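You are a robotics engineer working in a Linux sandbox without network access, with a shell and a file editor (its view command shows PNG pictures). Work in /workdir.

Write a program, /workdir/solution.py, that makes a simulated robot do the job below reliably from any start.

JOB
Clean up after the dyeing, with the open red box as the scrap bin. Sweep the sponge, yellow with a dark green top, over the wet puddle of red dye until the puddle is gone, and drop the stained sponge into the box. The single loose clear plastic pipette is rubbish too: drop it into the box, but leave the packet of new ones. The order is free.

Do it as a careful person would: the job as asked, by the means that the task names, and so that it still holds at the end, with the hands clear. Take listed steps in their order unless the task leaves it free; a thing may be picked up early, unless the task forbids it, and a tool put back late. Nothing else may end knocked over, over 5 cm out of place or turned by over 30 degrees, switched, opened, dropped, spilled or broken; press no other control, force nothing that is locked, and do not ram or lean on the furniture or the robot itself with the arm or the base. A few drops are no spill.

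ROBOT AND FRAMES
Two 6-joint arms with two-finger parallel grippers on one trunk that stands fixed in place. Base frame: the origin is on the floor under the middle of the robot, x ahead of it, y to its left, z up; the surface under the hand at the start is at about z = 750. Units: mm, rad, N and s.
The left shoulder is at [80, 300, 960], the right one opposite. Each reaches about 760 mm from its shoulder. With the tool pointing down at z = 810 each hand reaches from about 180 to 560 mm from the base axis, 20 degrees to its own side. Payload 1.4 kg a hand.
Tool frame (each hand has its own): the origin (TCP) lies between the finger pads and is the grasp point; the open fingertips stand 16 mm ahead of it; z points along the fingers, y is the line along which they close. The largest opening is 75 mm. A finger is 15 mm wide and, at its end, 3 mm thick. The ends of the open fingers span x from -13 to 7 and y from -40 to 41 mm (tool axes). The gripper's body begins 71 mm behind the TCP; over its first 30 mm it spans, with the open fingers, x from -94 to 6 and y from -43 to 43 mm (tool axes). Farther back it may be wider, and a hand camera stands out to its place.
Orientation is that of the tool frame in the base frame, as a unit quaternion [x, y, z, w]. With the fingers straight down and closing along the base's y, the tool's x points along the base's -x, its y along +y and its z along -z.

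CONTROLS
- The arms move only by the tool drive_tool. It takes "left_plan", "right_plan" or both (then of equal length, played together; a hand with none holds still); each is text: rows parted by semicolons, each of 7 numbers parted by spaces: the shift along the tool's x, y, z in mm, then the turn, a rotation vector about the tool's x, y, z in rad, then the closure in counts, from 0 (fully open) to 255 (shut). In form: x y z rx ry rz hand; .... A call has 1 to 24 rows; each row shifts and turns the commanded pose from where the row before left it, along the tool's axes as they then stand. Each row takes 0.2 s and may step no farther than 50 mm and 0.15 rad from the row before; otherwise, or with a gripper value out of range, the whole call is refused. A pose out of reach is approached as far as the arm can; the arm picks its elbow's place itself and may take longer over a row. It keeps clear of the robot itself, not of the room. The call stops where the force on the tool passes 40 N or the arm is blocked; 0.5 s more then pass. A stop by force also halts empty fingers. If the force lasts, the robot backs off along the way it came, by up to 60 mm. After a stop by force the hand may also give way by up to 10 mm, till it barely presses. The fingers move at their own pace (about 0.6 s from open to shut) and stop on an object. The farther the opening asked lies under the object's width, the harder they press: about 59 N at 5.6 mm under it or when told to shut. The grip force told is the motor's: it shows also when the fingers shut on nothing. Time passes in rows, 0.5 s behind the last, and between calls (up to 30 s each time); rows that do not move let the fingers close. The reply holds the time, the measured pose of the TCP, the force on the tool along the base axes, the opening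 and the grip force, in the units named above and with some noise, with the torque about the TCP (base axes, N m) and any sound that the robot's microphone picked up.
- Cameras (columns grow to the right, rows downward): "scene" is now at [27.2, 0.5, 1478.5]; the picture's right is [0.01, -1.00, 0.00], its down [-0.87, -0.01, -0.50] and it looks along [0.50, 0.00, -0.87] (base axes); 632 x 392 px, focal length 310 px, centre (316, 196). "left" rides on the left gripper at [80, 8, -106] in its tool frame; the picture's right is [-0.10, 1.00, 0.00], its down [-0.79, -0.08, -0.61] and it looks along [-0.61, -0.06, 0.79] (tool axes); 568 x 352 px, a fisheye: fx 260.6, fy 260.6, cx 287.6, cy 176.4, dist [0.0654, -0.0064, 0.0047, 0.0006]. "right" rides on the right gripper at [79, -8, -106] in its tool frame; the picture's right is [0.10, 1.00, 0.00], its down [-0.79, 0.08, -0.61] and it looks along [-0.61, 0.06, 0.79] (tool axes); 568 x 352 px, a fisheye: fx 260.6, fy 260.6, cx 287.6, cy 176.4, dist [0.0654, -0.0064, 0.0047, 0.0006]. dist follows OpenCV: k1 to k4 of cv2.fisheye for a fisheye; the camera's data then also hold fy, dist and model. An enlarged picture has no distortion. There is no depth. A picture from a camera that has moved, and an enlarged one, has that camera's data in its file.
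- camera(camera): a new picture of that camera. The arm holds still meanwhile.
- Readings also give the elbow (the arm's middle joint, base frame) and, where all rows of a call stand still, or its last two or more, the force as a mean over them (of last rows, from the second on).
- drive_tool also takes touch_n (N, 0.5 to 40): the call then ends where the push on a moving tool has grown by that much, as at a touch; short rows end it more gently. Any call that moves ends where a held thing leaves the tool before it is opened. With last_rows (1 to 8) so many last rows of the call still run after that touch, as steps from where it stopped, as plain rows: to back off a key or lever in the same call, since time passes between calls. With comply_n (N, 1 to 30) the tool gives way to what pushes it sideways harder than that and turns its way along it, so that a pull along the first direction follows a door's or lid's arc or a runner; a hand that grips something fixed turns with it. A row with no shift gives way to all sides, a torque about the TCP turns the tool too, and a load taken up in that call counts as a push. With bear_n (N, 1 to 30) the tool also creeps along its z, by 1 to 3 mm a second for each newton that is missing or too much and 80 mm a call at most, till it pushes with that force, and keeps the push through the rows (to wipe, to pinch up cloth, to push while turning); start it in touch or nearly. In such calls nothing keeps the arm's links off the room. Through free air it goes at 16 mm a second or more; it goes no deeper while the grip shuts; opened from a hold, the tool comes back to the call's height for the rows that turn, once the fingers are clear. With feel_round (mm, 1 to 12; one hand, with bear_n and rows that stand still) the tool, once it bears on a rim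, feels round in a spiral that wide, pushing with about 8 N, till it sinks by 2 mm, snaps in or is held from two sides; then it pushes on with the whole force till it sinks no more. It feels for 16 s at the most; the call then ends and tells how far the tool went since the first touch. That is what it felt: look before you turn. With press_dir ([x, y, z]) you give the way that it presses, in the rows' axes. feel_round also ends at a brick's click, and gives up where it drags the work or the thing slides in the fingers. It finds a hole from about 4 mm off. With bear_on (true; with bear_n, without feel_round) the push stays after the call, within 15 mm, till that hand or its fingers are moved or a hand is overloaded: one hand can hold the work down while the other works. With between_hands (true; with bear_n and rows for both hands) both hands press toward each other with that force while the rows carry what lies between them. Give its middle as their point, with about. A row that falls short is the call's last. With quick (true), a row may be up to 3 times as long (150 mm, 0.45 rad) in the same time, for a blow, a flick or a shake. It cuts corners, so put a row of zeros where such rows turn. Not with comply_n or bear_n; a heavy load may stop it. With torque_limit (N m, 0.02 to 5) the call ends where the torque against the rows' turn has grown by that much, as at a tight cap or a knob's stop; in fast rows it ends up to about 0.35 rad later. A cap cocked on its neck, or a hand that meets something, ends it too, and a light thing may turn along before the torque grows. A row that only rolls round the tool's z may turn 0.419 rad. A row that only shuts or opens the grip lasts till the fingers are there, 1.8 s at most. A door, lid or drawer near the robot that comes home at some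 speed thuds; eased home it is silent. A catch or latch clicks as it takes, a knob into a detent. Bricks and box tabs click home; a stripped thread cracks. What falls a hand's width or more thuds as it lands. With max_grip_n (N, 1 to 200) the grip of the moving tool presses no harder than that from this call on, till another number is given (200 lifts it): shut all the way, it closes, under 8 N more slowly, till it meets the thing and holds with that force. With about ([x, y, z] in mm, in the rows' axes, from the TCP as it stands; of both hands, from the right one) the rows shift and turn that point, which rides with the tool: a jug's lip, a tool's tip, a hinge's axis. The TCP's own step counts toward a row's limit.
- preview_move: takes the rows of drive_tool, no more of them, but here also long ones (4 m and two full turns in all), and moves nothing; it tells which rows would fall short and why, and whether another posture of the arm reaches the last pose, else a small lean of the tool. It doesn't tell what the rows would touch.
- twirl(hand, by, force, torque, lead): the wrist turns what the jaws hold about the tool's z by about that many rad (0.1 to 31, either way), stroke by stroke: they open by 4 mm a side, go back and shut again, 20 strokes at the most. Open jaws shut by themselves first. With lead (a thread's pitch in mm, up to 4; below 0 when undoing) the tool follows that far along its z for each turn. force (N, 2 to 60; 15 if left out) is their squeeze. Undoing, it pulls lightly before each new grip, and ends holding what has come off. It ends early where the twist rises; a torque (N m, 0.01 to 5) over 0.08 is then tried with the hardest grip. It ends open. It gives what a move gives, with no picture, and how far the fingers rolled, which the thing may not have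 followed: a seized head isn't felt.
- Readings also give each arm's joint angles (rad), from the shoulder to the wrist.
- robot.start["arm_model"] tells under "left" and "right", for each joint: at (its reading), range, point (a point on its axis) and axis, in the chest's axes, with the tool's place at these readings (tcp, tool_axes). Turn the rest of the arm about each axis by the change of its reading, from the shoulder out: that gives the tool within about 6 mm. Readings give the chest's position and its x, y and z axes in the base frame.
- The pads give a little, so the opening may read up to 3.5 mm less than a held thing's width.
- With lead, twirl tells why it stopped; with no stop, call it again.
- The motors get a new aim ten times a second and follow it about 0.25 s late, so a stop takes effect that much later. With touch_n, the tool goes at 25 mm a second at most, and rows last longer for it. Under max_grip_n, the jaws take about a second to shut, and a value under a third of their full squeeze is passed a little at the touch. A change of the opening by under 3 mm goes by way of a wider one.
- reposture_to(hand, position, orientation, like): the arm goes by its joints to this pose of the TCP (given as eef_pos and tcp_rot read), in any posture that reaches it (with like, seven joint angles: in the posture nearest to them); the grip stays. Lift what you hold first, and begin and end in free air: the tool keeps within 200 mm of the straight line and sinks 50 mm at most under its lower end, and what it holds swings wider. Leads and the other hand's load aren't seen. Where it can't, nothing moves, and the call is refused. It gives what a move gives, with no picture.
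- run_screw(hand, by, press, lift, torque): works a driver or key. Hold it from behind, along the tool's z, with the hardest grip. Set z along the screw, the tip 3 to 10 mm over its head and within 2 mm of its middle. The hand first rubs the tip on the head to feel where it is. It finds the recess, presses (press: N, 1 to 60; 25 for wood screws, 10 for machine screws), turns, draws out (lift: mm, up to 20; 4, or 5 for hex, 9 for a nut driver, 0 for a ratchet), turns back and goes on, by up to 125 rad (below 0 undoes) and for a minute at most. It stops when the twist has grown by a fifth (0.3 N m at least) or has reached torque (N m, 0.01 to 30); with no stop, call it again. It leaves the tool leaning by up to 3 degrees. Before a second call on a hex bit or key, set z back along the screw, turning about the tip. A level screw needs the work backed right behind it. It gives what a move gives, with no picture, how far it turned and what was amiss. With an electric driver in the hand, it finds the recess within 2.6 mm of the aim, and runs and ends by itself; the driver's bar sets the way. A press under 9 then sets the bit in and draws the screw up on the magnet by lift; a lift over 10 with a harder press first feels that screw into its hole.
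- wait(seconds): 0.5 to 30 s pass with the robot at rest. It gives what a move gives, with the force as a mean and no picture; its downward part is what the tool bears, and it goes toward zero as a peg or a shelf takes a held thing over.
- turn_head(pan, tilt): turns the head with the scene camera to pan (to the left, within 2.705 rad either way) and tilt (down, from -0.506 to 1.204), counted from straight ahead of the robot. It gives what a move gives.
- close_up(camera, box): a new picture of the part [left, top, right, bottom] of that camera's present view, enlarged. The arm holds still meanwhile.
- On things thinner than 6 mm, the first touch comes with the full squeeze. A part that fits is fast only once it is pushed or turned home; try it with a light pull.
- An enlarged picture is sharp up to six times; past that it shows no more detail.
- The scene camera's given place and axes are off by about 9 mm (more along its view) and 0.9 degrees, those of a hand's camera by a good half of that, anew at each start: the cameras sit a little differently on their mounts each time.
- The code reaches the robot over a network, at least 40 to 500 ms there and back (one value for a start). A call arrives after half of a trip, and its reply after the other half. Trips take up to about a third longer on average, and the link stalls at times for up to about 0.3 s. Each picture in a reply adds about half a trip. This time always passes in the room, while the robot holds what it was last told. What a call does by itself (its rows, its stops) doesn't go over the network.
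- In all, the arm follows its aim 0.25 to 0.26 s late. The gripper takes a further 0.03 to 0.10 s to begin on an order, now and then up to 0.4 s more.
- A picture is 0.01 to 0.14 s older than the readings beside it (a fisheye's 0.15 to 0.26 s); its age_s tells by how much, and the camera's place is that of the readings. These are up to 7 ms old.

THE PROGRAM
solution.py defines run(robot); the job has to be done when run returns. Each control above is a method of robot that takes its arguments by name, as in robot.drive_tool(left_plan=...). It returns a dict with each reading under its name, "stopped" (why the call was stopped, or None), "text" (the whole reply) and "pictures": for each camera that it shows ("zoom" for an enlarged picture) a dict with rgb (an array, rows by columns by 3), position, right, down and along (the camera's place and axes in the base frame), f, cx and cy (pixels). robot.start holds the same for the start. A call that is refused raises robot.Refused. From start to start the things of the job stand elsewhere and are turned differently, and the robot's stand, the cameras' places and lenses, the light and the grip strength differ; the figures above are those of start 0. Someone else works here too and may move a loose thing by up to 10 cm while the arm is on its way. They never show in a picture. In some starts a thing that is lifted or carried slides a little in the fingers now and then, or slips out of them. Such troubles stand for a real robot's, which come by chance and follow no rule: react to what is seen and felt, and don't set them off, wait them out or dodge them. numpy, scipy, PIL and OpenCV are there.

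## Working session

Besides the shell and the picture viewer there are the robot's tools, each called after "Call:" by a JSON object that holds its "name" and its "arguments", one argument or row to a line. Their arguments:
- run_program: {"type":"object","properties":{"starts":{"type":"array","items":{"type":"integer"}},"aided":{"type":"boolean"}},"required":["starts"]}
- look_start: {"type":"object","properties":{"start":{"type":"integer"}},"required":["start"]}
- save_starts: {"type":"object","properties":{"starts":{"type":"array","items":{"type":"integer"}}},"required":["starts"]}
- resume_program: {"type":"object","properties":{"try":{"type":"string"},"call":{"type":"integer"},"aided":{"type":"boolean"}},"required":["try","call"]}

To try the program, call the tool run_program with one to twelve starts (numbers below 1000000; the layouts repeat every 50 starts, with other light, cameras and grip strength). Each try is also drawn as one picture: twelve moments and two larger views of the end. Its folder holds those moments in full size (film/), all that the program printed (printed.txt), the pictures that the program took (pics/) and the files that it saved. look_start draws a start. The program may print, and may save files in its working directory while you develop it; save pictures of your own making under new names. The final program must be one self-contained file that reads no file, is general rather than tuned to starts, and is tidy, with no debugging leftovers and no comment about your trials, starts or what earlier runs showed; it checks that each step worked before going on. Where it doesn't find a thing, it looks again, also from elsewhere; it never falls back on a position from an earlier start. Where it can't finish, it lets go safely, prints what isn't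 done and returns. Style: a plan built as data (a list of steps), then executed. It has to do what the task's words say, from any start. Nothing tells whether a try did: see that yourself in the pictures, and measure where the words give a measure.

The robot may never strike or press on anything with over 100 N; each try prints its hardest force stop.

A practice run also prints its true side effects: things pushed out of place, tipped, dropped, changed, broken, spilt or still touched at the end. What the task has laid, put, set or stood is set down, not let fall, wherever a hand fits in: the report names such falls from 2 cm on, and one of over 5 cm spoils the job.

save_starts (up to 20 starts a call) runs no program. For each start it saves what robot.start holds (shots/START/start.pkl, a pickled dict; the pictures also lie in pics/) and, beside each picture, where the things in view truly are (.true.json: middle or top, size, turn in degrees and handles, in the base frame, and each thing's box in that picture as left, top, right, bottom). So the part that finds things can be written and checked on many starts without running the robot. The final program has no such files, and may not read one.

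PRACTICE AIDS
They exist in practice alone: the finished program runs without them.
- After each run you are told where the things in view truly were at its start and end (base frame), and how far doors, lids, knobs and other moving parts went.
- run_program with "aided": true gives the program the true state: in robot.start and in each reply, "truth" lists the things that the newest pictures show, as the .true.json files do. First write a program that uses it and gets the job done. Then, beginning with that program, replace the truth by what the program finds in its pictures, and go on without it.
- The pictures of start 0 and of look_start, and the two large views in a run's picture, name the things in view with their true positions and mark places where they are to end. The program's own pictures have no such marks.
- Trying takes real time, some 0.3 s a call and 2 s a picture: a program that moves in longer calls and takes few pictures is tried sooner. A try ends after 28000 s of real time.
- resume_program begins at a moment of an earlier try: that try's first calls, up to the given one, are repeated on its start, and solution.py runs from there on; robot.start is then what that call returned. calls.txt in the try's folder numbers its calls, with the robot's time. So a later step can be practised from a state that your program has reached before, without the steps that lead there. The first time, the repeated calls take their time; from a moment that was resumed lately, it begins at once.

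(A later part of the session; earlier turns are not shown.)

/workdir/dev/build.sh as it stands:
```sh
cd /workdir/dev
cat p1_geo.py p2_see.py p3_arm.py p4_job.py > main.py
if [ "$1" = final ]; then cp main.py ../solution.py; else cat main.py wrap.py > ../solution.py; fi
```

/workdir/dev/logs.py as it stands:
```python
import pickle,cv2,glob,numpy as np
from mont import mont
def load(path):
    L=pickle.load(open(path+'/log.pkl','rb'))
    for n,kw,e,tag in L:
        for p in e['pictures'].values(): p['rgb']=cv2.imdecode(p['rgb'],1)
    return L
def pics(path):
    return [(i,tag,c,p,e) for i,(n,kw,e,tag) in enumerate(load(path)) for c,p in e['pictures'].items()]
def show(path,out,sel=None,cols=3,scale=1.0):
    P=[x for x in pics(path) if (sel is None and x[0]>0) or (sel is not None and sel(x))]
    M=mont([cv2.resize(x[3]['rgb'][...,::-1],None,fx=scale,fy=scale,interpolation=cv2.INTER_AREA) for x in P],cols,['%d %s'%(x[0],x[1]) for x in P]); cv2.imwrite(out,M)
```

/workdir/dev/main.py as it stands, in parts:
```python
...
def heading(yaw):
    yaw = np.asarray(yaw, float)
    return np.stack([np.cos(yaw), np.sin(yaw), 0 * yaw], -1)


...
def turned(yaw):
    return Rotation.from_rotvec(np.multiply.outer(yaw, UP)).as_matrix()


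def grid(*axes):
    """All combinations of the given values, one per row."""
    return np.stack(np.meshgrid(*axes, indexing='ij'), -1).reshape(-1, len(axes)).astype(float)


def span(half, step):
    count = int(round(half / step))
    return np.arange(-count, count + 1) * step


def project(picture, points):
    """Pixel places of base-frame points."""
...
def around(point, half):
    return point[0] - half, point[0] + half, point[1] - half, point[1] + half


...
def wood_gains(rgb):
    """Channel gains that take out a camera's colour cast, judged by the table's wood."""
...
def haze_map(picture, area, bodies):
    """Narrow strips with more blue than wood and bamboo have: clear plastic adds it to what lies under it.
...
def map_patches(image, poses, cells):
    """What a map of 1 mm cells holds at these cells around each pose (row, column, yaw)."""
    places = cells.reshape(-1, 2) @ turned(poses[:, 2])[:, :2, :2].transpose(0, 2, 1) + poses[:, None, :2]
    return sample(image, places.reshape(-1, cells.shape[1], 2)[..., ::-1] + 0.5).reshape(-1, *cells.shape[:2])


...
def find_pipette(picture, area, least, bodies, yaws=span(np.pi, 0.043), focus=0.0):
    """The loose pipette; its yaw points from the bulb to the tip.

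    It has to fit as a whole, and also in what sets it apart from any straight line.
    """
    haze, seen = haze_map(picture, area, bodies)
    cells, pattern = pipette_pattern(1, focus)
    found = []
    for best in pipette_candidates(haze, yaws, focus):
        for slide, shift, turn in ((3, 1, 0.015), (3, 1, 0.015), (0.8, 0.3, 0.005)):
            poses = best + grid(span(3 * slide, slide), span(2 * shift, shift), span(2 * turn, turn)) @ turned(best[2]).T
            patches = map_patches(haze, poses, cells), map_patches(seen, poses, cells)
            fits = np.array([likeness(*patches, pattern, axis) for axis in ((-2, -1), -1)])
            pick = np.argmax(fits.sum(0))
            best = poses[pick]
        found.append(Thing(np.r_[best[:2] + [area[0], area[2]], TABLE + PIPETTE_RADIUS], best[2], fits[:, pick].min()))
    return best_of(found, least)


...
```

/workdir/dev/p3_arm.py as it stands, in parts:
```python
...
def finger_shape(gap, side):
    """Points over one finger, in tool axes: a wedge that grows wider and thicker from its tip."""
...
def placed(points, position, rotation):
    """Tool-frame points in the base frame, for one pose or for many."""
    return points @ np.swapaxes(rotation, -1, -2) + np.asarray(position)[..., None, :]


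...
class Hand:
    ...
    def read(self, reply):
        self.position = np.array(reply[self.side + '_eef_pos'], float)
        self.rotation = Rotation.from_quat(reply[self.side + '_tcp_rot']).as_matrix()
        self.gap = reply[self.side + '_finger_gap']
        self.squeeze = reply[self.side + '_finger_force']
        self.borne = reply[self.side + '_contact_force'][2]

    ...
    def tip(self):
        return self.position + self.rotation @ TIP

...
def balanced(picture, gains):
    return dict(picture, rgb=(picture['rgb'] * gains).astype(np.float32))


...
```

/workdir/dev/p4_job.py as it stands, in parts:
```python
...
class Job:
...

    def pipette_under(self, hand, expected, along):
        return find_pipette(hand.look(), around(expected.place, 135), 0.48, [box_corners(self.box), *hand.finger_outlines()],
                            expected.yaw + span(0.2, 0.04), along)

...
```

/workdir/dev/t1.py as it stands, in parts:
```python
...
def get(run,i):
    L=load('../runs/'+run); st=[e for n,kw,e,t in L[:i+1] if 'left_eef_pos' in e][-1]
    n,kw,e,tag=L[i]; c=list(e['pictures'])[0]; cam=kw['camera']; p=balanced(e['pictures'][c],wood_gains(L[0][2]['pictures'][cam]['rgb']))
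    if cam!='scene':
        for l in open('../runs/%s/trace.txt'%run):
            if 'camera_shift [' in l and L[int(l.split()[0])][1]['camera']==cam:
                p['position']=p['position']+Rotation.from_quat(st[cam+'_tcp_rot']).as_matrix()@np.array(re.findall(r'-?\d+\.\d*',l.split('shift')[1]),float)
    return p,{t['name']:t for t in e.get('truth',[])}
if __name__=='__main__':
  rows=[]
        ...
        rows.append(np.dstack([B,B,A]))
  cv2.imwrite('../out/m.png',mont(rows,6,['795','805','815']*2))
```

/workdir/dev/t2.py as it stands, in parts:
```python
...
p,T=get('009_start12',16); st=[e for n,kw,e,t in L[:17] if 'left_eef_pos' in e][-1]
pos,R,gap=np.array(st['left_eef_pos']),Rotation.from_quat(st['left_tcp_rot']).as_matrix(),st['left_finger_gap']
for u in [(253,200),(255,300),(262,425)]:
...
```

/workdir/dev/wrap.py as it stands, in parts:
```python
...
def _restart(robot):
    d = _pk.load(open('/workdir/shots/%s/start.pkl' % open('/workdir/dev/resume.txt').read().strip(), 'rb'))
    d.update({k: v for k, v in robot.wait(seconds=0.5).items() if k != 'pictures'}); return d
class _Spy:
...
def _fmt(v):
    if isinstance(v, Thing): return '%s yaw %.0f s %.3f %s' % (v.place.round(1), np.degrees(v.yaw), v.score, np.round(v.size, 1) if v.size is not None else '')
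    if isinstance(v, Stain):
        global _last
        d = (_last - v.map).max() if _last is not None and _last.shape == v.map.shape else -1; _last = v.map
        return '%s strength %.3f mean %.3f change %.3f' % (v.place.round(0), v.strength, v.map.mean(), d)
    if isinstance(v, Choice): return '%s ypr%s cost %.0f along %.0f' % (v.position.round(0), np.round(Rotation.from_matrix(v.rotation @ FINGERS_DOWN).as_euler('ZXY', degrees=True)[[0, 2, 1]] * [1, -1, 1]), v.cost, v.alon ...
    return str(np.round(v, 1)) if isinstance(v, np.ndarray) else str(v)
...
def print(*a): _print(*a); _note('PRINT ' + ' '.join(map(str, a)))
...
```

```bash
cd /workdir/dev; echo 10 > resume.txt; python tr.py 016_start13 12 100 | cut -c1-190
```

```text
12 close view  | find_pot [605.8 167.5 750. ] yaw 2 s 0.610 | find_pipette [584.3 234.5 756.3] yaw 40 s 0.810
13 close view  | find_pipette [583.7 234.  756.3] yaw 40 s 0.846 | TAKER left [621. 269. 766.] ypr[ 40.  15. -12.] cost 77 along 57
14 drive hover L[594 268 910] g75 F[-5  0 -1] r15 | 
15 drive hover L[600 267 862] g75 F[-12   0  -1] r3 | 
16 drive hover L[598 267 855] g75 F[3 0 2] r1 | 
17 camer pipette_unde  | find_pipette [615.2 243.2 756.3] yaw 40 s 0.846
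18 drive clear_view L[597 268 907] g75 F[-2  0  1] r3 | 
19 drive clear_view L[272 449 925] g75 F[5 1 0] r14 | 
20 close view  | find_box [717.6 -28.7 798.5] yaw 16 s 0.837
21 close view  | find_pot [605.8 167.5 750. ] yaw 2 s 0.609 | find_pipette [583.7 234.  756.3] yaw 40 s 0.798
22 close view  | find_pipette [583.7 234.  756.3] yaw 40 s 0.842 | TAKER left [621. 269. 766.] ypr[ 40.  15. -12.] cost 77 along 57
23 drive hover L[595 270 913] g75 F[-13   1  -3] r16 | 
24 drive hover L[596 269 852] g75 F[-9 -1 -2] r3 | 
25 drive hover L[596 269 852] g75 F[-2  0 -2] r1 | 
26 camer pipette_unde  | find_pipette [615.6 242.7 756.3] yaw 40 s 0.836
27 drive straddle_pip L[597 268 853] g27 F[ 0  0 -1] r1 | 
28 drive straddle_pip L[656 272 800] g27 F[-13   0   1] r6 | 
29 drive straddle_pip L[651 275 786] g27 F[8 0 0] r2 | 
30 camer pipette_unde  | find_pipette [616.1 242.2 756.3] yaw 40 s 0.800
31 drive straddle_pip L[652 276 777] g27 F[-2  0  4] r3 | 
32 drive straddle_pip L[652 276 776] g27 F[3 0 4] r7 | 
33 drive pick_pipette L[653 277 775] g13 F[2 0 4] r1 | 
34 drive pick_pipette L[653 277 774] g13 F[2 0 5] r7 | 
35 drive pick_pipette L[654 278 774] g2 F[-8  0  4] r1 place mat->[582 296 751 -90] melting pot->[593 164 773 -89] | plan_swing -0.4
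36 drive pick_pipette L[652 278 775] g3 F[-10   0   1] r1 | 
37 drive pick_pipette L[662 281 787] g3 F[-12   0   2] r4 pipette->[586 260 758  17] | SWUNG at [662. 281. 787.] gap 2.8
38 drive pick_pipette L[654 281 776] g18 F[9 0 2] r1 pipette->[584 263 759  16] place mat->[581 300 751 -90] melting pot->[592 169 773 -89] | 
39 wait pick_pipette  | 
40 drive pick_pipette L[638 280 811] g18 F[-2  0 -2] r3 | 
41 drive pick_pipette L[632 282 919] g18 F[-12  -1  -2] r5 | 
42 drive pick_pipette L[628 282 910] g18 F[-9  0  0] r1 | 
43 drive clear_view L[273 452 931] g18 F[5 1 2] r16 | 
44 close view  | find_box [749.9 -20.5 798.5] yaw 16 s 0.838
45 close view  | find_pot [642.5 176.2 750. ] yaw 2 s 0.619 | find_pipette [598.6 268.  756.3] yaw 17 s 0.904
46 close view  | find_pipette [597.6 267.8 756.3] yaw 17 s 0.886 | plan_drop [703.   2. 879.] ypr[-25.  60.   0.] cost 0 along 0 | TAKER left [539. 250. 767.] ypr[17.  6.  0.] cost 4 along -
47 drive hover L[525 249 897] g18 F[-13   2  -3] r13 | 
48 drive hover L[525 249 898] g75 F[-6  0 -1] r1 | 
49 drive hover L[533 248 864] g75 F[-6  0  0] r2 | 
50 camer pipette_unde  | find_pipette [595.4 268.1 756.3] yaw 17 s 0.821
51 drive straddle_pip L[532 248 858] g27 F[-4  1 -1] r1 | 
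52 drive straddle_pip L[541 248 795] g27 F[5 0 0] r5 | 
53 drive straddle_pip L[537 249 790] g27 F[ 1 -1  2] r1 | 
54 camer pipette_unde  | find_pipette [590.7 267.4 756.3] yaw 18 s 0.862
55 drive straddle_pip L[535 249 776] g27 F[-3  0  2] r3 | 
56 drive straddle_pip L[538 249 767] g27 F[-1 -1  4] r7 | 
57 drive straddle_pip L[538 249 767] g27 F[-1  0  4] r7 | GRIP left [532. 249. 767.] ypr[17.  6.  0.] cost 4 along -58 at [538. 249. 
58 drive grip L[537 251 767] g12 F[-2  1  5] r1 pipette->[584 269 759  16] place mat->[582 296 751 -90] melting pot->[594 165 773 -89] | gap 11.9 | plan_swing 0.0
59 drive lift L[531 252 793] g12 F[ 0  0 -2] r3 pipette->[578 269 781  16] | 
60 drive lift L[538 251 826] g12 F[ 1 -1 -1] r2 pipette->[586 268 817  16] | 
61 drive lift L[540 250 909] g12 F[-13   1  -3] r4 | plan_drop [702.   3. 879.] ypr[-25.  60.   0.] cost 0 along 0
62 drive drop_in_box L[700   6 926] g12 F[-10   6   0] r14 | 
63 drive drop_in_box L[699   4 908] g12 F[ 8 -4  1] r1 | 
64 drive drop_in_box L[697   5 914] g12 F[14 -6  1] r1 | 
65 drive drop_in_box L[699   4 925] g12 F[-6  3 -1] r1 | 
66 close view  | find_box [742.6 -22.2 798.5] yaw 15 s 0.861
67 drive drop_in_box L[704   1 895] g12 F[-6  4  1] r5 | 
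68 drive drop_in_box L[702   4 882] g12 F[ 3 -2  1] r2 gift box->[728 -34 798 105] | LET GO pipette at [702.   4. 882.] gap 11.8 planned pts [742. -15. 926.]
69 camer drop_in_box  | 
70 camer drop_in_box  | truth pipette [742.0, -7.0, 897.0] gift box [728.0, -34.0, 798.0]
71 drive drop_in_box L[702   3 881] g40 F[-4  2  1] r1 pipette->[737 -33 761 -33] | 
72 wait drop_in_box  | 
73 drive drop_in_box L[699   5 922] g40 F[-9  5 -2] r3 | 
74 drive clear_view L[269 448 926] g40 F[ 1  0 -2] r22 | 
75 close view  | find_box [741.4 -18.  798.5] yaw 16 s 0.840
76 close view  | find_pot [636.9 172.7 750. ] yaw 3 s 0.628 | find_pipette None
77 close view  | find_pot None | find_pipette None
78 close view  | find_pot None | find_pipette None | PRINT drop the pipette into the box: done
```

Call:
{"name": "resume_program", "arguments": {
  "try": "012_start10",
  "call": 22,
  "aided": true
}}

```text
start 10: the program ran to its end; ended at 161 s after 100 calls; force stops 0; side effects: none; picture: runs/017_start10/film.png
truly, at the start (base frame, mm): sponge middle [432.0, -89.0, 766.0]; gift box middle [565.0, -149.0, 798.0], turned 91.0 degrees; pipette middle [494.0, 162.0, 758.0], turned 33.0 degrees; spice mould middle [425.0, 325.0, 760.0], turned -90.0 degrees; square glass middle [510.0, 251.0, 780.0], turned -93.0 degrees; paper cup middle [542.0, 339.0, 796.0], turned 108.0 degrees; place mat middle [477.0, 199.0, 751.0], turned -90.0 degrees; wooden wick holder middle [498.0, 185.0, 752.0], turned 38.0 degrees; long candle wick middle [582.0, 234.0, 757.0], turned -85.0 degrees; melting pot middle [488.0, 68.0, 773.0], turned -89.0 degrees; short candle wick middle [680.0, -354.0, 756.0], turned 0.0 degrees; short candle wick middle [680.0, -380.0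, 756.0], turned 3.0 degrees; paper towel middle [421.0, 594.0, 751.0], its own corners [[312.0, 483.0, 754.0], [528.0, 481.0, 753.0], [530.0, 706.0, 757.0], [314.0, 708.0, 754.0]], 100% lying open; paper towel middle [431.0, 605.0, 750.0], its own corners [[371.0, 462.0, 750.0], [577.0, 552.0, 750.0], [491.0, 749.0, 752.0], [285.0, 659.0, 748.0]], 100% lying open; leaf mould middle [708.0, 315.0, 755.0], turned -50.0 degrees; christmas mould middle [704.0, 367.0, 778.0], turned -104.0 degrees
truly, at the end (base frame, mm): sponge middle [432.0, -89.0, 766.0]; gift box middle [565.0, -149.0, 798.0], turned 91.0 degrees; pipette middle [505.0, 134.0, 758.0], turned 35.0 degrees; square glass middle [510.0, 251.0, 780.0], turned -93.0 degrees; wooden wick holder middle [498.0, 185.0, 752.0], turned 38.0 degrees; melting pot middle [488.0, 68.0, 773.0], turned -89.0 degrees; place mat middle [477.0, 199.0, 751.0], turned -90.0 degrees; long candle wick middle [582.0, 234.0, 757.0], turned -85.0 degrees; taper candle middle [713.0, 147.0, 962.0], turned -90.0 degrees; paper cup middle [542.0, 339.0, 796.0], turned 108.0 degrees; candlestick middle [713.0, 147.0, 818.0], turned -60.0 degrees; spice mould middle [425.0, 325.0, 760.0], turned -90.0 degrees; fragrance bottle cap middle [567.0, 404.0, 806.0], turned -98.0 degrees; leaf mould middle [708.0, 315.0, 755.0], turned -50.0 degrees; dye sachet middle [777.0, 211.0, 752.0], turned -104.0 degrees; christmas mould middle [704.0, 367.0, 778.0], turned -104.0 degrees
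find the box: done
drop the pipette into the box: the pipette is not where it was
drop the pipette into the box: the pipette is not where it was
drop the pipette into the box: the pipette is not where it was
drop the pipette into the box: the pipette is not where it was
drop the pipette into the box: the pipette is not where it was
drop the pipette into the box: the pipette is not where it was
drop the pipette into the box: NOT DONE
```

```bash
cd /workdir/dev; python tr.py 017_start10 0 42 | cut -c1-190; grep camera_shift ../runs/017_start10/trace.txt
```

```text
0 start   | 
1 turn_ turn_head  | 
2 camer turn_head  | 
3 camer get_ready  | 
4 drive get_ready L[271 451 932] g75 F[0 0 0] r4 | 
5 camer get_ready  | 
6 drive get_ready L[270 452 932] g75 F[-3 -1 -2] r7 | 
7 camer get_ready  | 
8 drive get_ready L[270 452 932] g75 F[-1  1  0] r1 | 
9 camer get_ready  | 
10 close view  | find_box [ 561.3 -147.4  798.5] yaw 90 s 0.835 | PRINT find the box: done
11 close view  | find_box [ 561.3 -146.9  798.5] yaw 90 s 0.834
12 close view  | find_pot [517.8  65.5 750. ] yaw 1 s 0.585 | find_pipette [498.4 130.2 756.3] yaw 36 s 0.778
13 close view  | find_pipette [498.5 130.3 756.3] yaw 36 s 0.812 | TAKER left [541. 162. 767.] ypr[36.  6. -3.] cost 49 along 57
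14 drive hover L[531 158 909] g75 F[-7  3 -1] r15 | 
15 drive hover L[532 159 858] g75 F[-14   3  -2] r3 | 
16 camer pipette_unde  | find_pipette [509.6 138.9 756.3] yaw 39 s 0.776
17 drive straddle_pip L[532 159 856] g27 F[-5  0  0] r1 | 
18 drive straddle_pip L[553 169 794] g27 F[-8  3  2] r5 | 
19 drive straddle_pip L[548 174 784] g27 F[-5  1  2] r1 | 
20 drive straddle_pip L[548 174 786] g27 F[-8  2  0] r1 | 
21 drive straddle_pip L[552 173 789] g27 F[ 7 -3  0] r1 | 
22 camer pipette_unde  | find_pipette [521.1 144.6 756.3] yaw 39 s 0.582
23 drive straddle_pip L[561 176 790] g27 F[-14   2   0] r1 | 
24 camer pipette_unde  | find_pipette None | PRINT drop the pipette into the box: the pipette is not where it was
25 drive clear_view L[558 177 830] g27 F[-8  2 -2] r3 | 
26 drive clear_view L[555 179 901] g27 F[11 -3  0] r4 | 
27 drive clear_view L[271 452 931] g27 F[6 2 1] r15 | 
28 close view  | find_box [ 584.  -132.9  798.5] yaw 90 s 0.833
29 close view  | find_pot [541.4  79.7 750. ] yaw 1 s 0.579 | find_pipette [521.  144.6 756.3] yaw 36 s 0.766
30 close view  | find_pipette [521.2 144.7 756.3] yaw 36 s 0.809 | TAKER left [563. 177. 766.] ypr[36.  9. -6.] cost 57 along 57
31 drive hover L[549 180 909] g27 F[-12   4  -2] r15 | 
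32 drive hover L[549 180 905] g75 F[-2  2  0] r1 | 
33 drive hover L[552 174 868] g75 F[ 3 -1  2] r3 | 
34 drive hover L[550 175 858] g75 F[ 7 -2  2] r1 | 
35 camer pipette_unde  | find_pipette None
36 drive hover L[539 176 882] g75 F[ 0  0 -3] r3 | 
37 drive hover L[542 176 902] g75 F[13 -2  1] r1 | 
38 camer pipette_unde  | find_pipette None
39 drive hover L[548 175 895] g75 F[3 0 1] r2 | 
40 drive hover L[545 177 879] g75 F[-12   1  -2] r1 | 
41 camer pipette_unde  | find_pipette None | PRINT drop the pipette into the box: the pipette is not where it was
42 drive clear_view L[544 177 901] g75 F[-10   2  -4] r2 | 
3 t31 camera_shift None
5 t33 camera_shift None
7 t35 camera_shift None
9 t36 camera_shift [-2.5  1.2 -4.9]
```

```bash
cd /workdir/dev; cat > /tmp/a.py <<'E'
import sys,glob; sys.path.insert(0,'/workdir/dev')
from t1 import *
V=[]
for run,i in (('017_start10',7),('017_start10',16),('017_start10',22),('017_start10',24)):
    p,T=get(run,i); im=np.clip(p['rgb'][...,::-1],0,255).astype(np.uint8).copy()
    if 'pipette' in T:
        c=np.array(T['pipette']['centre']); 
        for q in project(p,c+np.outer([-79,0,79],heading(np.radians(T['pipette']['yaw'])))): cv2.circle(im,tuple(int(v) for v in q),3,(0,255,0),1)
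    V.append(im)
cv2.imwrite('/workdir/out/m.png',np.vstack([np.hstack(V[:2]),np.hstack(V[2:])]))
E
python /tmp/a.py; grep -h camera_shift ../runs/012_start10/trace.txt
```

```text
5 t5 camera_shift [ 7.6 -1.9  3.2]
8 t9 camera_shift [-2.6  1.5 -5.1]
```

View /workdir/out/m.png

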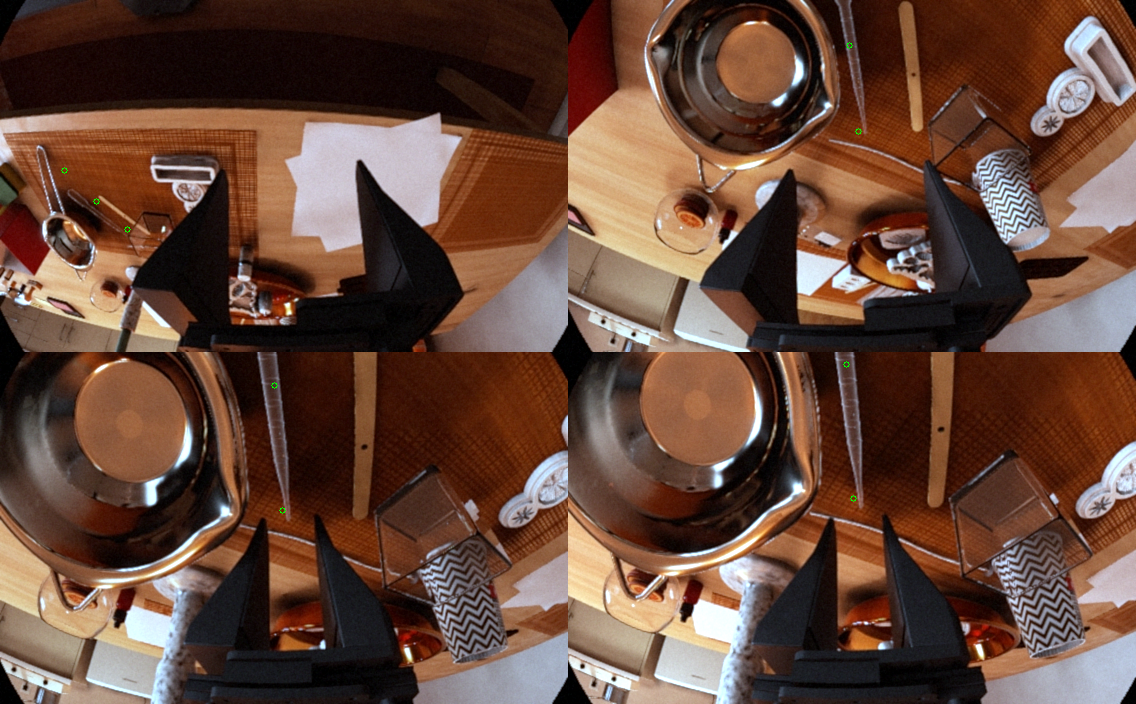

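```bash
cd /workdir/dev; python - <<'E'
p=open('wrap.py').read()
p=p.replace("    d.update({k: v for k, v in robot.wait(seconds=0.5).items()","    d.update({k: v for k, v in robot.drive_tool(left_plan='0 0 0 0 0 0 0', right_plan='0 0 0 0 0 0 0').items()")
open('wrap.py','w').write(p)
E
cat > tipset.py <<'E'
from t1 import *
SH={'9':None,'13':None,'10':None}
def shift(start):
    for l in open('../runs/012_start%s/trace.txt'%start):
        if 'camera_shift [' in l: return np.array(re.findall(r'-?\d+\.\d*',l.split('shift')[1]),float)
def tipset():
    out=[]
    for run in ('013_start9','014_start9','015_start9','016_start13','017_start10'):
        L=load('../runs/'+run); sh=shift(run.split('start')[1]); g=wood_gains(L[0][2]['pictures']['left']['rgb']); last=None
        for i,(n,kw,e,tag) in enumerate(L):
            if 'left_eef_pos' in e and n!='camera': st=e
            if n=='camera' and 'pipette_under' in tag and kw['camera']=='left':
                T={t['name']:t for t in e['truth']}
                if 'pipette' not in T: continue
                c=np.array(T['pipette']['centre']); yaw=np.radians(T['pipette']['yaw']); R=Rotation.from_quat(st['left_tcp_rot']).as_matrix(); pos=np.array(st['left_eef_pos'])
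                if (pos-c)@heading(yaw)<0: continue
                p=balanced(e['pictures']['left'],g); p['position']=p['position']+R@sh
                fo=[placed(np.vstack([finger_shape(st['left_finger_gap']+m,s) for m in (-4,4)])+[0,0,2],pos,R) for s in (-1,1)]
                out.append((run[:3]+'_%d'%i,p,c,yaw,fo,pos[2]))
    return out
if __name__=='__main__':
    import pickle; D=tipset(); pickle.dump(D,open('/tmp/tip.pkl','wb')); V=[]; N=[]
    for name,p,c,yaw,fo,z in D:
        area=around(c,135); f=find_pipette(p,area,0.0,fo,yaw+span(0.2,0.04),57.)
        print(name,int(z),f and ((f.place-c)@turned(yaw)).round(1)[:2],f and round(np.degrees(f.yaw-yaw),1),f and round(f.score,2))
        h,s=haze_map(p,area,fo); cells=np.stack(np.meshgrid(span(100,0.5),span(16,0.5)),-1)
        pose=np.r_[c[:2]-[area[0],area[2]],yaw][None]
        im=np.dstack([np.clip(map_patches(h,pose,cells)[0]*12+30,0,255)]*3); im[...,0]=np.where(map_patches(s,pose,cells)[0]>0.5,im[...,0],120)
        im[:6,200+158]=(0,255,0); im=im.astype(np.uint8); cv2.putText(im,'%s z%d'%(name,z),(2,12),0,0.4,(0,255,255)); V.append(im)
    V=V[:30]; V+= [V[0]*0]*(-len(V)%3)
    cv2.imwrite('../out/m.png',np.vstack([np.hstack(V[i:i+3]) for i in range(0,len(V),3)]))
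E
sh build.sh; python tipset.py | paste - - 
```

```text
013_16 851 [ 7.2 -3.3] -0.3 0.74	013_19 786 [36.3 -2.8] 0.0 0.28
014_17 845 [13.6 -3. ] 0.0 0.6	014_20 785 [ -1.6 -71.6] -5.7 0.36
014_27 789 [  5.7 -68.5] -10.0 0.35	014_43 850 [11.  -4.3] 1.7 0.53
014_47 785 [74.7 -1.3] 1.7 0.45	014_63 843 [12.2 -4.1] 1.4 0.5
014_67 785 [ -9.  -75.7] -11.5 0.38	014_80 843 [12.1 -2.8] 1.7 0.48
014_84 784 [-31.6 -73.2] -14.6 0.4	014_94 847 [11.4 -3.5] 1.4 0.52
014_99 785 [73.9 -0.4] 2.9 0.38	014_110 849 [11.  -3.9] 1.4 0.51
014_113 787 [ -3.9 -77.3] -15.5 0.38	014_126 844 [10.9 -3. ] 1.1 0.48
014_130 786 [ -9.6 -68.4] -12.9 0.38	015_16 856 [ 8. -2.] -0.3 0.74
015_19 788 [ 6.2 -3.7] -0.6 0.73	015_21 787 [ 4. -4.] -0.9 0.74
016_17 854 [13.5 -7.2] 2.0 0.82	016_26 852 [14.3 -8. ] 1.7 0.8
016_30 785 [16.1 -8.1] 2.0 0.78	017_16 858 [-4.  -0.7] 3.7 0.77
017_22 788 [19.  -2.2] 3.4 0.46	017_24 789 [19.7 -1.1] 3.4 0.46
017_35 857 [17.9 -2.7] 3.2 0.45	017_38 902 [22.  -3.8] 3.4 0.44
017_41 878 [19.7 -1. ] 3.7 0.45	017_49 863 [23.8 -3.7] 3.2 0.43
017_52 903 [23.8 -4.5] 3.2 0.43	017_55 882 [21.8 -2.1] 3.4 0.43
017_65 859 [19.8 -3.8] 3.4 0.43	017_68 901 [18.  -4.1] 3.4 0.44
017_71 883 [19.8 -3.7] 3.7 0.46	017_79 862 [19.7 -2.8] 3.2 0.44
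017_82 901 [22.  -4.2] 3.4 0.45	017_85 883 [21.7 -2.7] 2.9 0.41
017_93 861 [22.  -3.8] 3.4 0.45	017_96 903 [21.7 -2.8] 3.7 0.38
017_99 883 [23.7 -1. ] 3.4 0.43	
```

View /workdir/out/m.png

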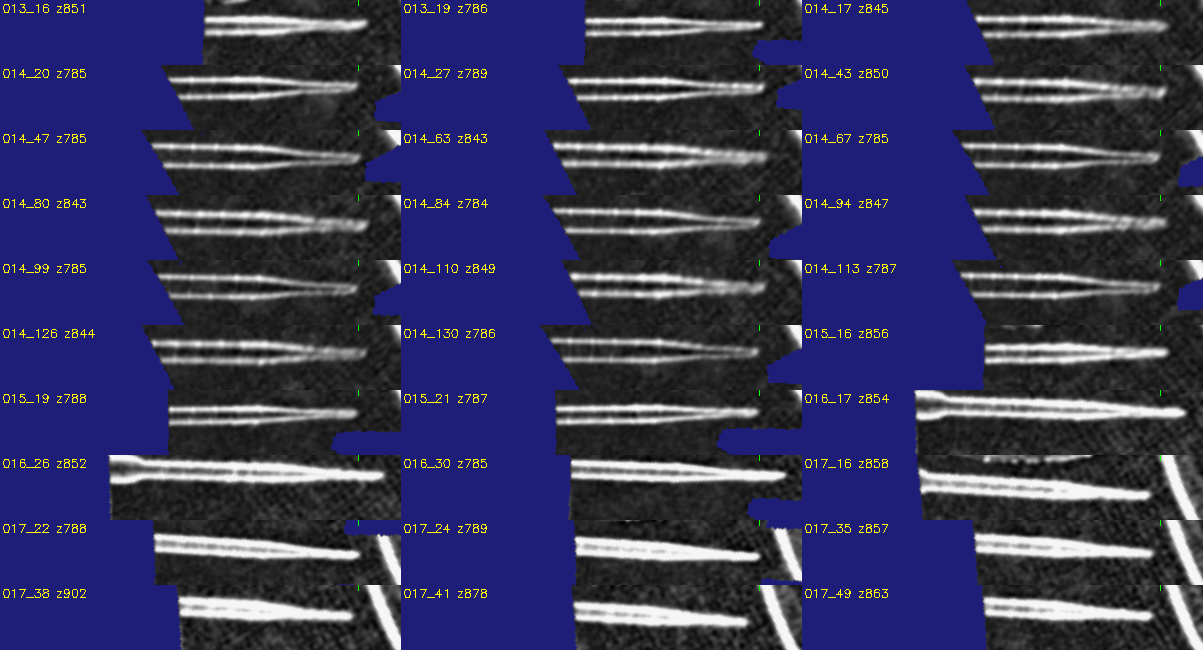

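```bash
cd /workdir/dev; python - <<'E'
p=open('p2_see.py').read()
old=p[p.index("        for slide, shift, turn in ((3, 1, 0.015)"):p.index("            patches = map_patches(haze, poses")]
new='''        for reach, slide, shift, turn in ((60, 4, 1.2, 0.02), (9, 3, 1, 0.015), (2.4, 0.8, 0.3, 0.005)):
            poses = best + grid(span(reach, slide), span(2 * shift, shift), span(2 * turn, turn)) @ turned(best[2]).T
'''
p=p.replace(old,new)
open('p2_see.py','w').write(p)
E
sh build.sh; cat > t_tip.py <<'E'
import pickle,time
from main import *
from multiprocessing import Pool
D=pickle.load(open('/tmp/tip.pkl','rb'))
def one(k):
    name,p,c,yaw,fo,z=D[k]; t=time.time()
    area=around(c,135); f=find_pipette(p,area,0.0,fo,yaw+span(0.2,0.04),57.)
    return '%s %d %s %.0f %.2f'%(name,z,((f.place-c)@turned(yaw)).round()[:2].astype(int),np.degrees(f.yaw-yaw),f.score)+(' %.1fs'%(time.time()-t) if k==0 else '')
if __name__=='__main__':
    R=Pool(2).map(one,range(len(D)))
    for i in range(0,len(R),4): print(' | '.join(R[i:i+4]))
E
python t_tip.py
```

```text
013_16 851 [ 8 -3] -1 0.73 1.1s | 013_19 786 [ 4 -3] -1 0.76 | 014_17 845 [13 -3] 0 0.61 | 014_20 785 [10 -5] 0 0.48
014_27 789 [-73 -68] 5 0.40 | 014_43 850 [11 -4] 1 0.52 | 014_47 785 [76 -1] 2 0.44 | 014_63 843 [12 -4] 1 0.50
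014_67 785 [-44 -67] -14 0.40 | 014_80 843 [13 -3] 2 0.48 | 014_84 784 [-44 -70] -15 0.42 | 014_94 847 [12 -4] 1 0.52
014_99 785 [-62 -60] -16 0.44 | 014_110 849 [11 -4] 2 0.52 | 014_113 787 [-62 -60] -16 0.44 | 014_126 844 [11 -3] 1 0.49
014_130 786 [-46 -59] -15 0.42 | 015_16 856 [ 9 -2] -0 0.74 | 015_19 788 [ 5 -4] -1 0.73 | 015_21 787 [ 5 -4] -1 0.74
016_17 854 [13 -7] 2 0.82 | 016_26 852 [14 -8] 2 0.80 | 016_30 785 [16 -8] 2 0.78 | 017_16 858 [-4 -1] 4 0.76
017_22 788 [ 1 -3] 4 0.81 | 017_24 789 [ 0 -2] 4 0.80 | 017_35 857 [-3 -4] 4 0.76 | 017_38 902 [-2 -5] 3 0.74
017_41 878 [-5 -3] 4 0.74 | 017_49 863 [-3 -5] 4 0.74 | 017_52 903 [-2 -6] 3 0.75 | 017_55 882 [-5 -4] 4 0.76
017_65 859 [-2 -5] 3 0.77 | 017_68 901 [-4 -5] 3 0.75 | 017_71 883 [-3 -5] 4 0.76 | 017_79 862 [-4 -4] 4 0.75
017_82 901 [-2 -5] 3 0.73 | 017_85 883 [-5 -4] 3 0.75 | 017_93 861 [-3 -5] 3 0.75 | 017_96 903 [-4 -5] 4 0.75
017_99 883 [-3 -3] 4 0.74
```

```bash
cd /workdir/dev; cat t_pip.py; ls -la out | head -20; echo 10 > resume.txt
```

```text
from logs import *
import main,sys
from main import *
import pickle,time
from multiprocessing import Pool
cv2.setNumThreads(1)
D=pickle.load(open('out/ds.pkl','rb'))
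def f(a):
    k,par=a
    for n,v in par.items(): setattr(main,n,v)
    d=D[k]; p=balanced(d['p'],d['g']); tp=np.array(d['t']['centre']); ty=np.radians(d['t']['yaw'])
    if d['cam']=='scene':
        c=np.clip(on_level(p,np.array(p['rgb'].shape[1::-1])/2,756),[400,-200,0],[700,400,999])
        r=find_pipette(p,around(c,250 if p['f']<1200 else 125),0,([box_corners(d['box'])] if d['box'] else [])+(pot_outlines(d['pot'],par.get('M',3)) if d['pot'] else []))
        u=project(p,tp+np.outer([-70,40],heading(ty))); vis=tp[2]<765 and within(tp,around(c,(250 if p['f']<1200 else 125)-55)) and (u>0).all() and (u<p['rgb'].shape[1::-1]).all() and not(d['box'] and behind_box(p,d['box'],tp[None,None]).all())
    else:
        vis=tp[2]<765 and np.linalg.norm(tp-p['position'])<300
        if not vis: tp=np.array([500,250,756.]); ty=0.58
        r=find_pipette(p,around(tp,125),0,d['fo']+(pot_outlines(d['pot'],4) if d['pot'] and par.get('HP') else []),ty+span(0.26,0.043))
    return '%s %d %s f%d'%(d['run'],d['i'],d['cam'],p['f']),r,tp,ty,vis
if __name__=='__main__':
  which=sys.argv[1]
  for par in eval(sys.argv[2]):
    R=Pool(2).map(f,[(k,par) for k in range(len(D)) if (D[k]['cam']=='scene')==(which=='scene') and D[k]['t'] and (which!='scene' or D[k]['p']['f']>700)])
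    pos=[];neg=[];miss=[]
    for n,r,tp,ty,vis in R:
        ok=r and vis and np.linalg.norm((r.place-tp)[:2])<34 and abs(wrapped(r.yaw-ty))<.2
        if vis and not ok: miss.append(n)
        if r: (pos if ok else neg).append((round(float(r.score),2),n,str((r.place-tp)[:2].round()),round(float(np.degrees(wrapped(r.yaw-ty))))))
    print(par,'POS',len(pos),np.median([p[0] for p in pos]),'MISS',miss); [print('  ',*p) for p in sorted(pos)[:int(sys.argv[3])]]
    print('NEG'); [print('  ',*p) for p in sorted(neg,key=lambda p:-p[0])[:4]]
total 541496
drwxr-xr-x 2 agent agent      4096 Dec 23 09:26 .
drwxr-xr-x 3 agent agent      4096 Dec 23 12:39 ..
-rw-r--r-- 1 agent agent    354442 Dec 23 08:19 a.png
-rw-r--r-- 1 agent agent    536507 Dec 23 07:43 b.png
-rw-r--r-- 1 agent agent 370341424 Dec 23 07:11 cands.pkl
-rw-r--r-- 1 agent agent 183179952 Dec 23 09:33 ds.pkl
-rw-r--r-- 1 agent agent     13481 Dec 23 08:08 p2_old.py
-rw-r--r-- 1 agent agent     13593 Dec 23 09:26 p2_v2.py
-rw-r--r-- 1 agent agent     22538 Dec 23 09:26 p4_v2.py
```

Call:
{"name": "resume_program", "arguments": {
  "try": "012_start10",
  "call": 22,
  "aided": true
}}

```text
start 10: the program ran to its end; ended at 143 s after 65 calls; force stops 0; side effects: none; picture: runs/018_start10/film.png
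truly, at the start (base frame, mm): sponge middle [432.0, -89.0, 766.0]; gift box middle [565.0, -149.0, 798.0], turned 91.0 degrees; pipette middle [494.0, 162.0, 758.0], turned 33.0 degrees; spice mould middle [425.0, 325.0, 760.0], turned -90.0 degrees; square glass middle [510.0, 251.0, 780.0], turned -93.0 degrees; paper cup middle [542.0, 339.0, 796.0], turned 108.0 degrees; place mat middle [477.0, 199.0, 751.0], turned -90.0 degrees; wooden wick holder middle [498.0, 185.0, 752.0], turned 38.0 degrees; long candle wick middle [582.0, 234.0, 757.0], turned -85.0 degrees; melting pot middle [488.0, 68.0, 773.0], turned -89.0 degrees; short candle wick middle [680.0, -354.0, 756.0], turned 0.0 degrees; short candle wick middle [680.0, -380.0, 756.0], turned 3.0 degrees; paper towel middle [421.0, 594.0, 751.0], its own corners [[312.0, 483.0, 754.0], [528.0, 481.0, 753.0], [530.0, 706.0, 757.0], [314.0, 708.0, 754.0]], 100% lying open; paper towel middle [431.0, 605.0, 750.0], its own corners [[371.0, 462.0, 750.0], [577.0, 552.0, 750.0], [491.0, 749.0, 752.0], [285.0, 659.0, 748.0]], 100% lying open; leaf mould middle [708.0, 315.0, 755.0], turned -50.0 degrees; christmas mould middle [704.0, 367.0, 778.0], turned -104.0 degrees
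truly, at the end (base frame, mm): sponge middle [432.0, -89.0, 766.0]; gift box middle [565.0, -149.0, 798.0], turned 91.0 degrees; pipette middle [575.0, -150.0, 760.0], turned -47.0 degrees; spice mould middle [428.0, 323.0, 760.0], turned -91.0 degrees; paper towel middle [421.0, 594.0, 751.0], its own corners [[312.0, 483.0, 754.0], [528.0, 481.0, 753.0], [530.0, 706.0, 757.0], [314.0, 708.0, 754.0]], 100% lying open; paper towel middle [431.0, 605.0, 750.0], its own corners [[371.0, 462.0, 750.0], [577.0, 552.0, 750.0], [491.0, 749.0, 752.0], [285.0, 659.0, 748.0]], 100% lying open; paper cup middle [545.0, 337.0, 796.0], turned 108.0 degrees; fragrance bottle cap middle [570.0, 402.0, 806.0], turned -98.0 degrees; fragrance bottle middle [570.0, 402.0, 780.0], turned -98.0 degrees; square glass middle [513.0, 249.0, 780.0], turned -93.0 degrees; place mat middle [481.0, 197.0, 751.0], turned -90.0 degrees; wooden wick holder middle [503.0, 184.0, 752.0], turned 38.0 degrees; long candle wick middle [586.0, 232.0, 757.0], turned -85.0 degrees; short candle wick middle [680.0, -405.0, 756.0], turned 6.0 degrees; candle tin middle [650.0, -580.0, 773.0], turned -90.0 degrees; short candle wick middle [680.0, -380.0, 756.0], turned 3.0 degrees
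find the box: done
drop the pipette into the box: done
```

```bash
cd /workdir/dev; rm -f short; sh build.sh; cp p2_see.py out/p2_v3.py; cp p3_arm.py out/p3_v3.py; cp p4_job.py out/p4_v3.py
```

```text
(no output)
```

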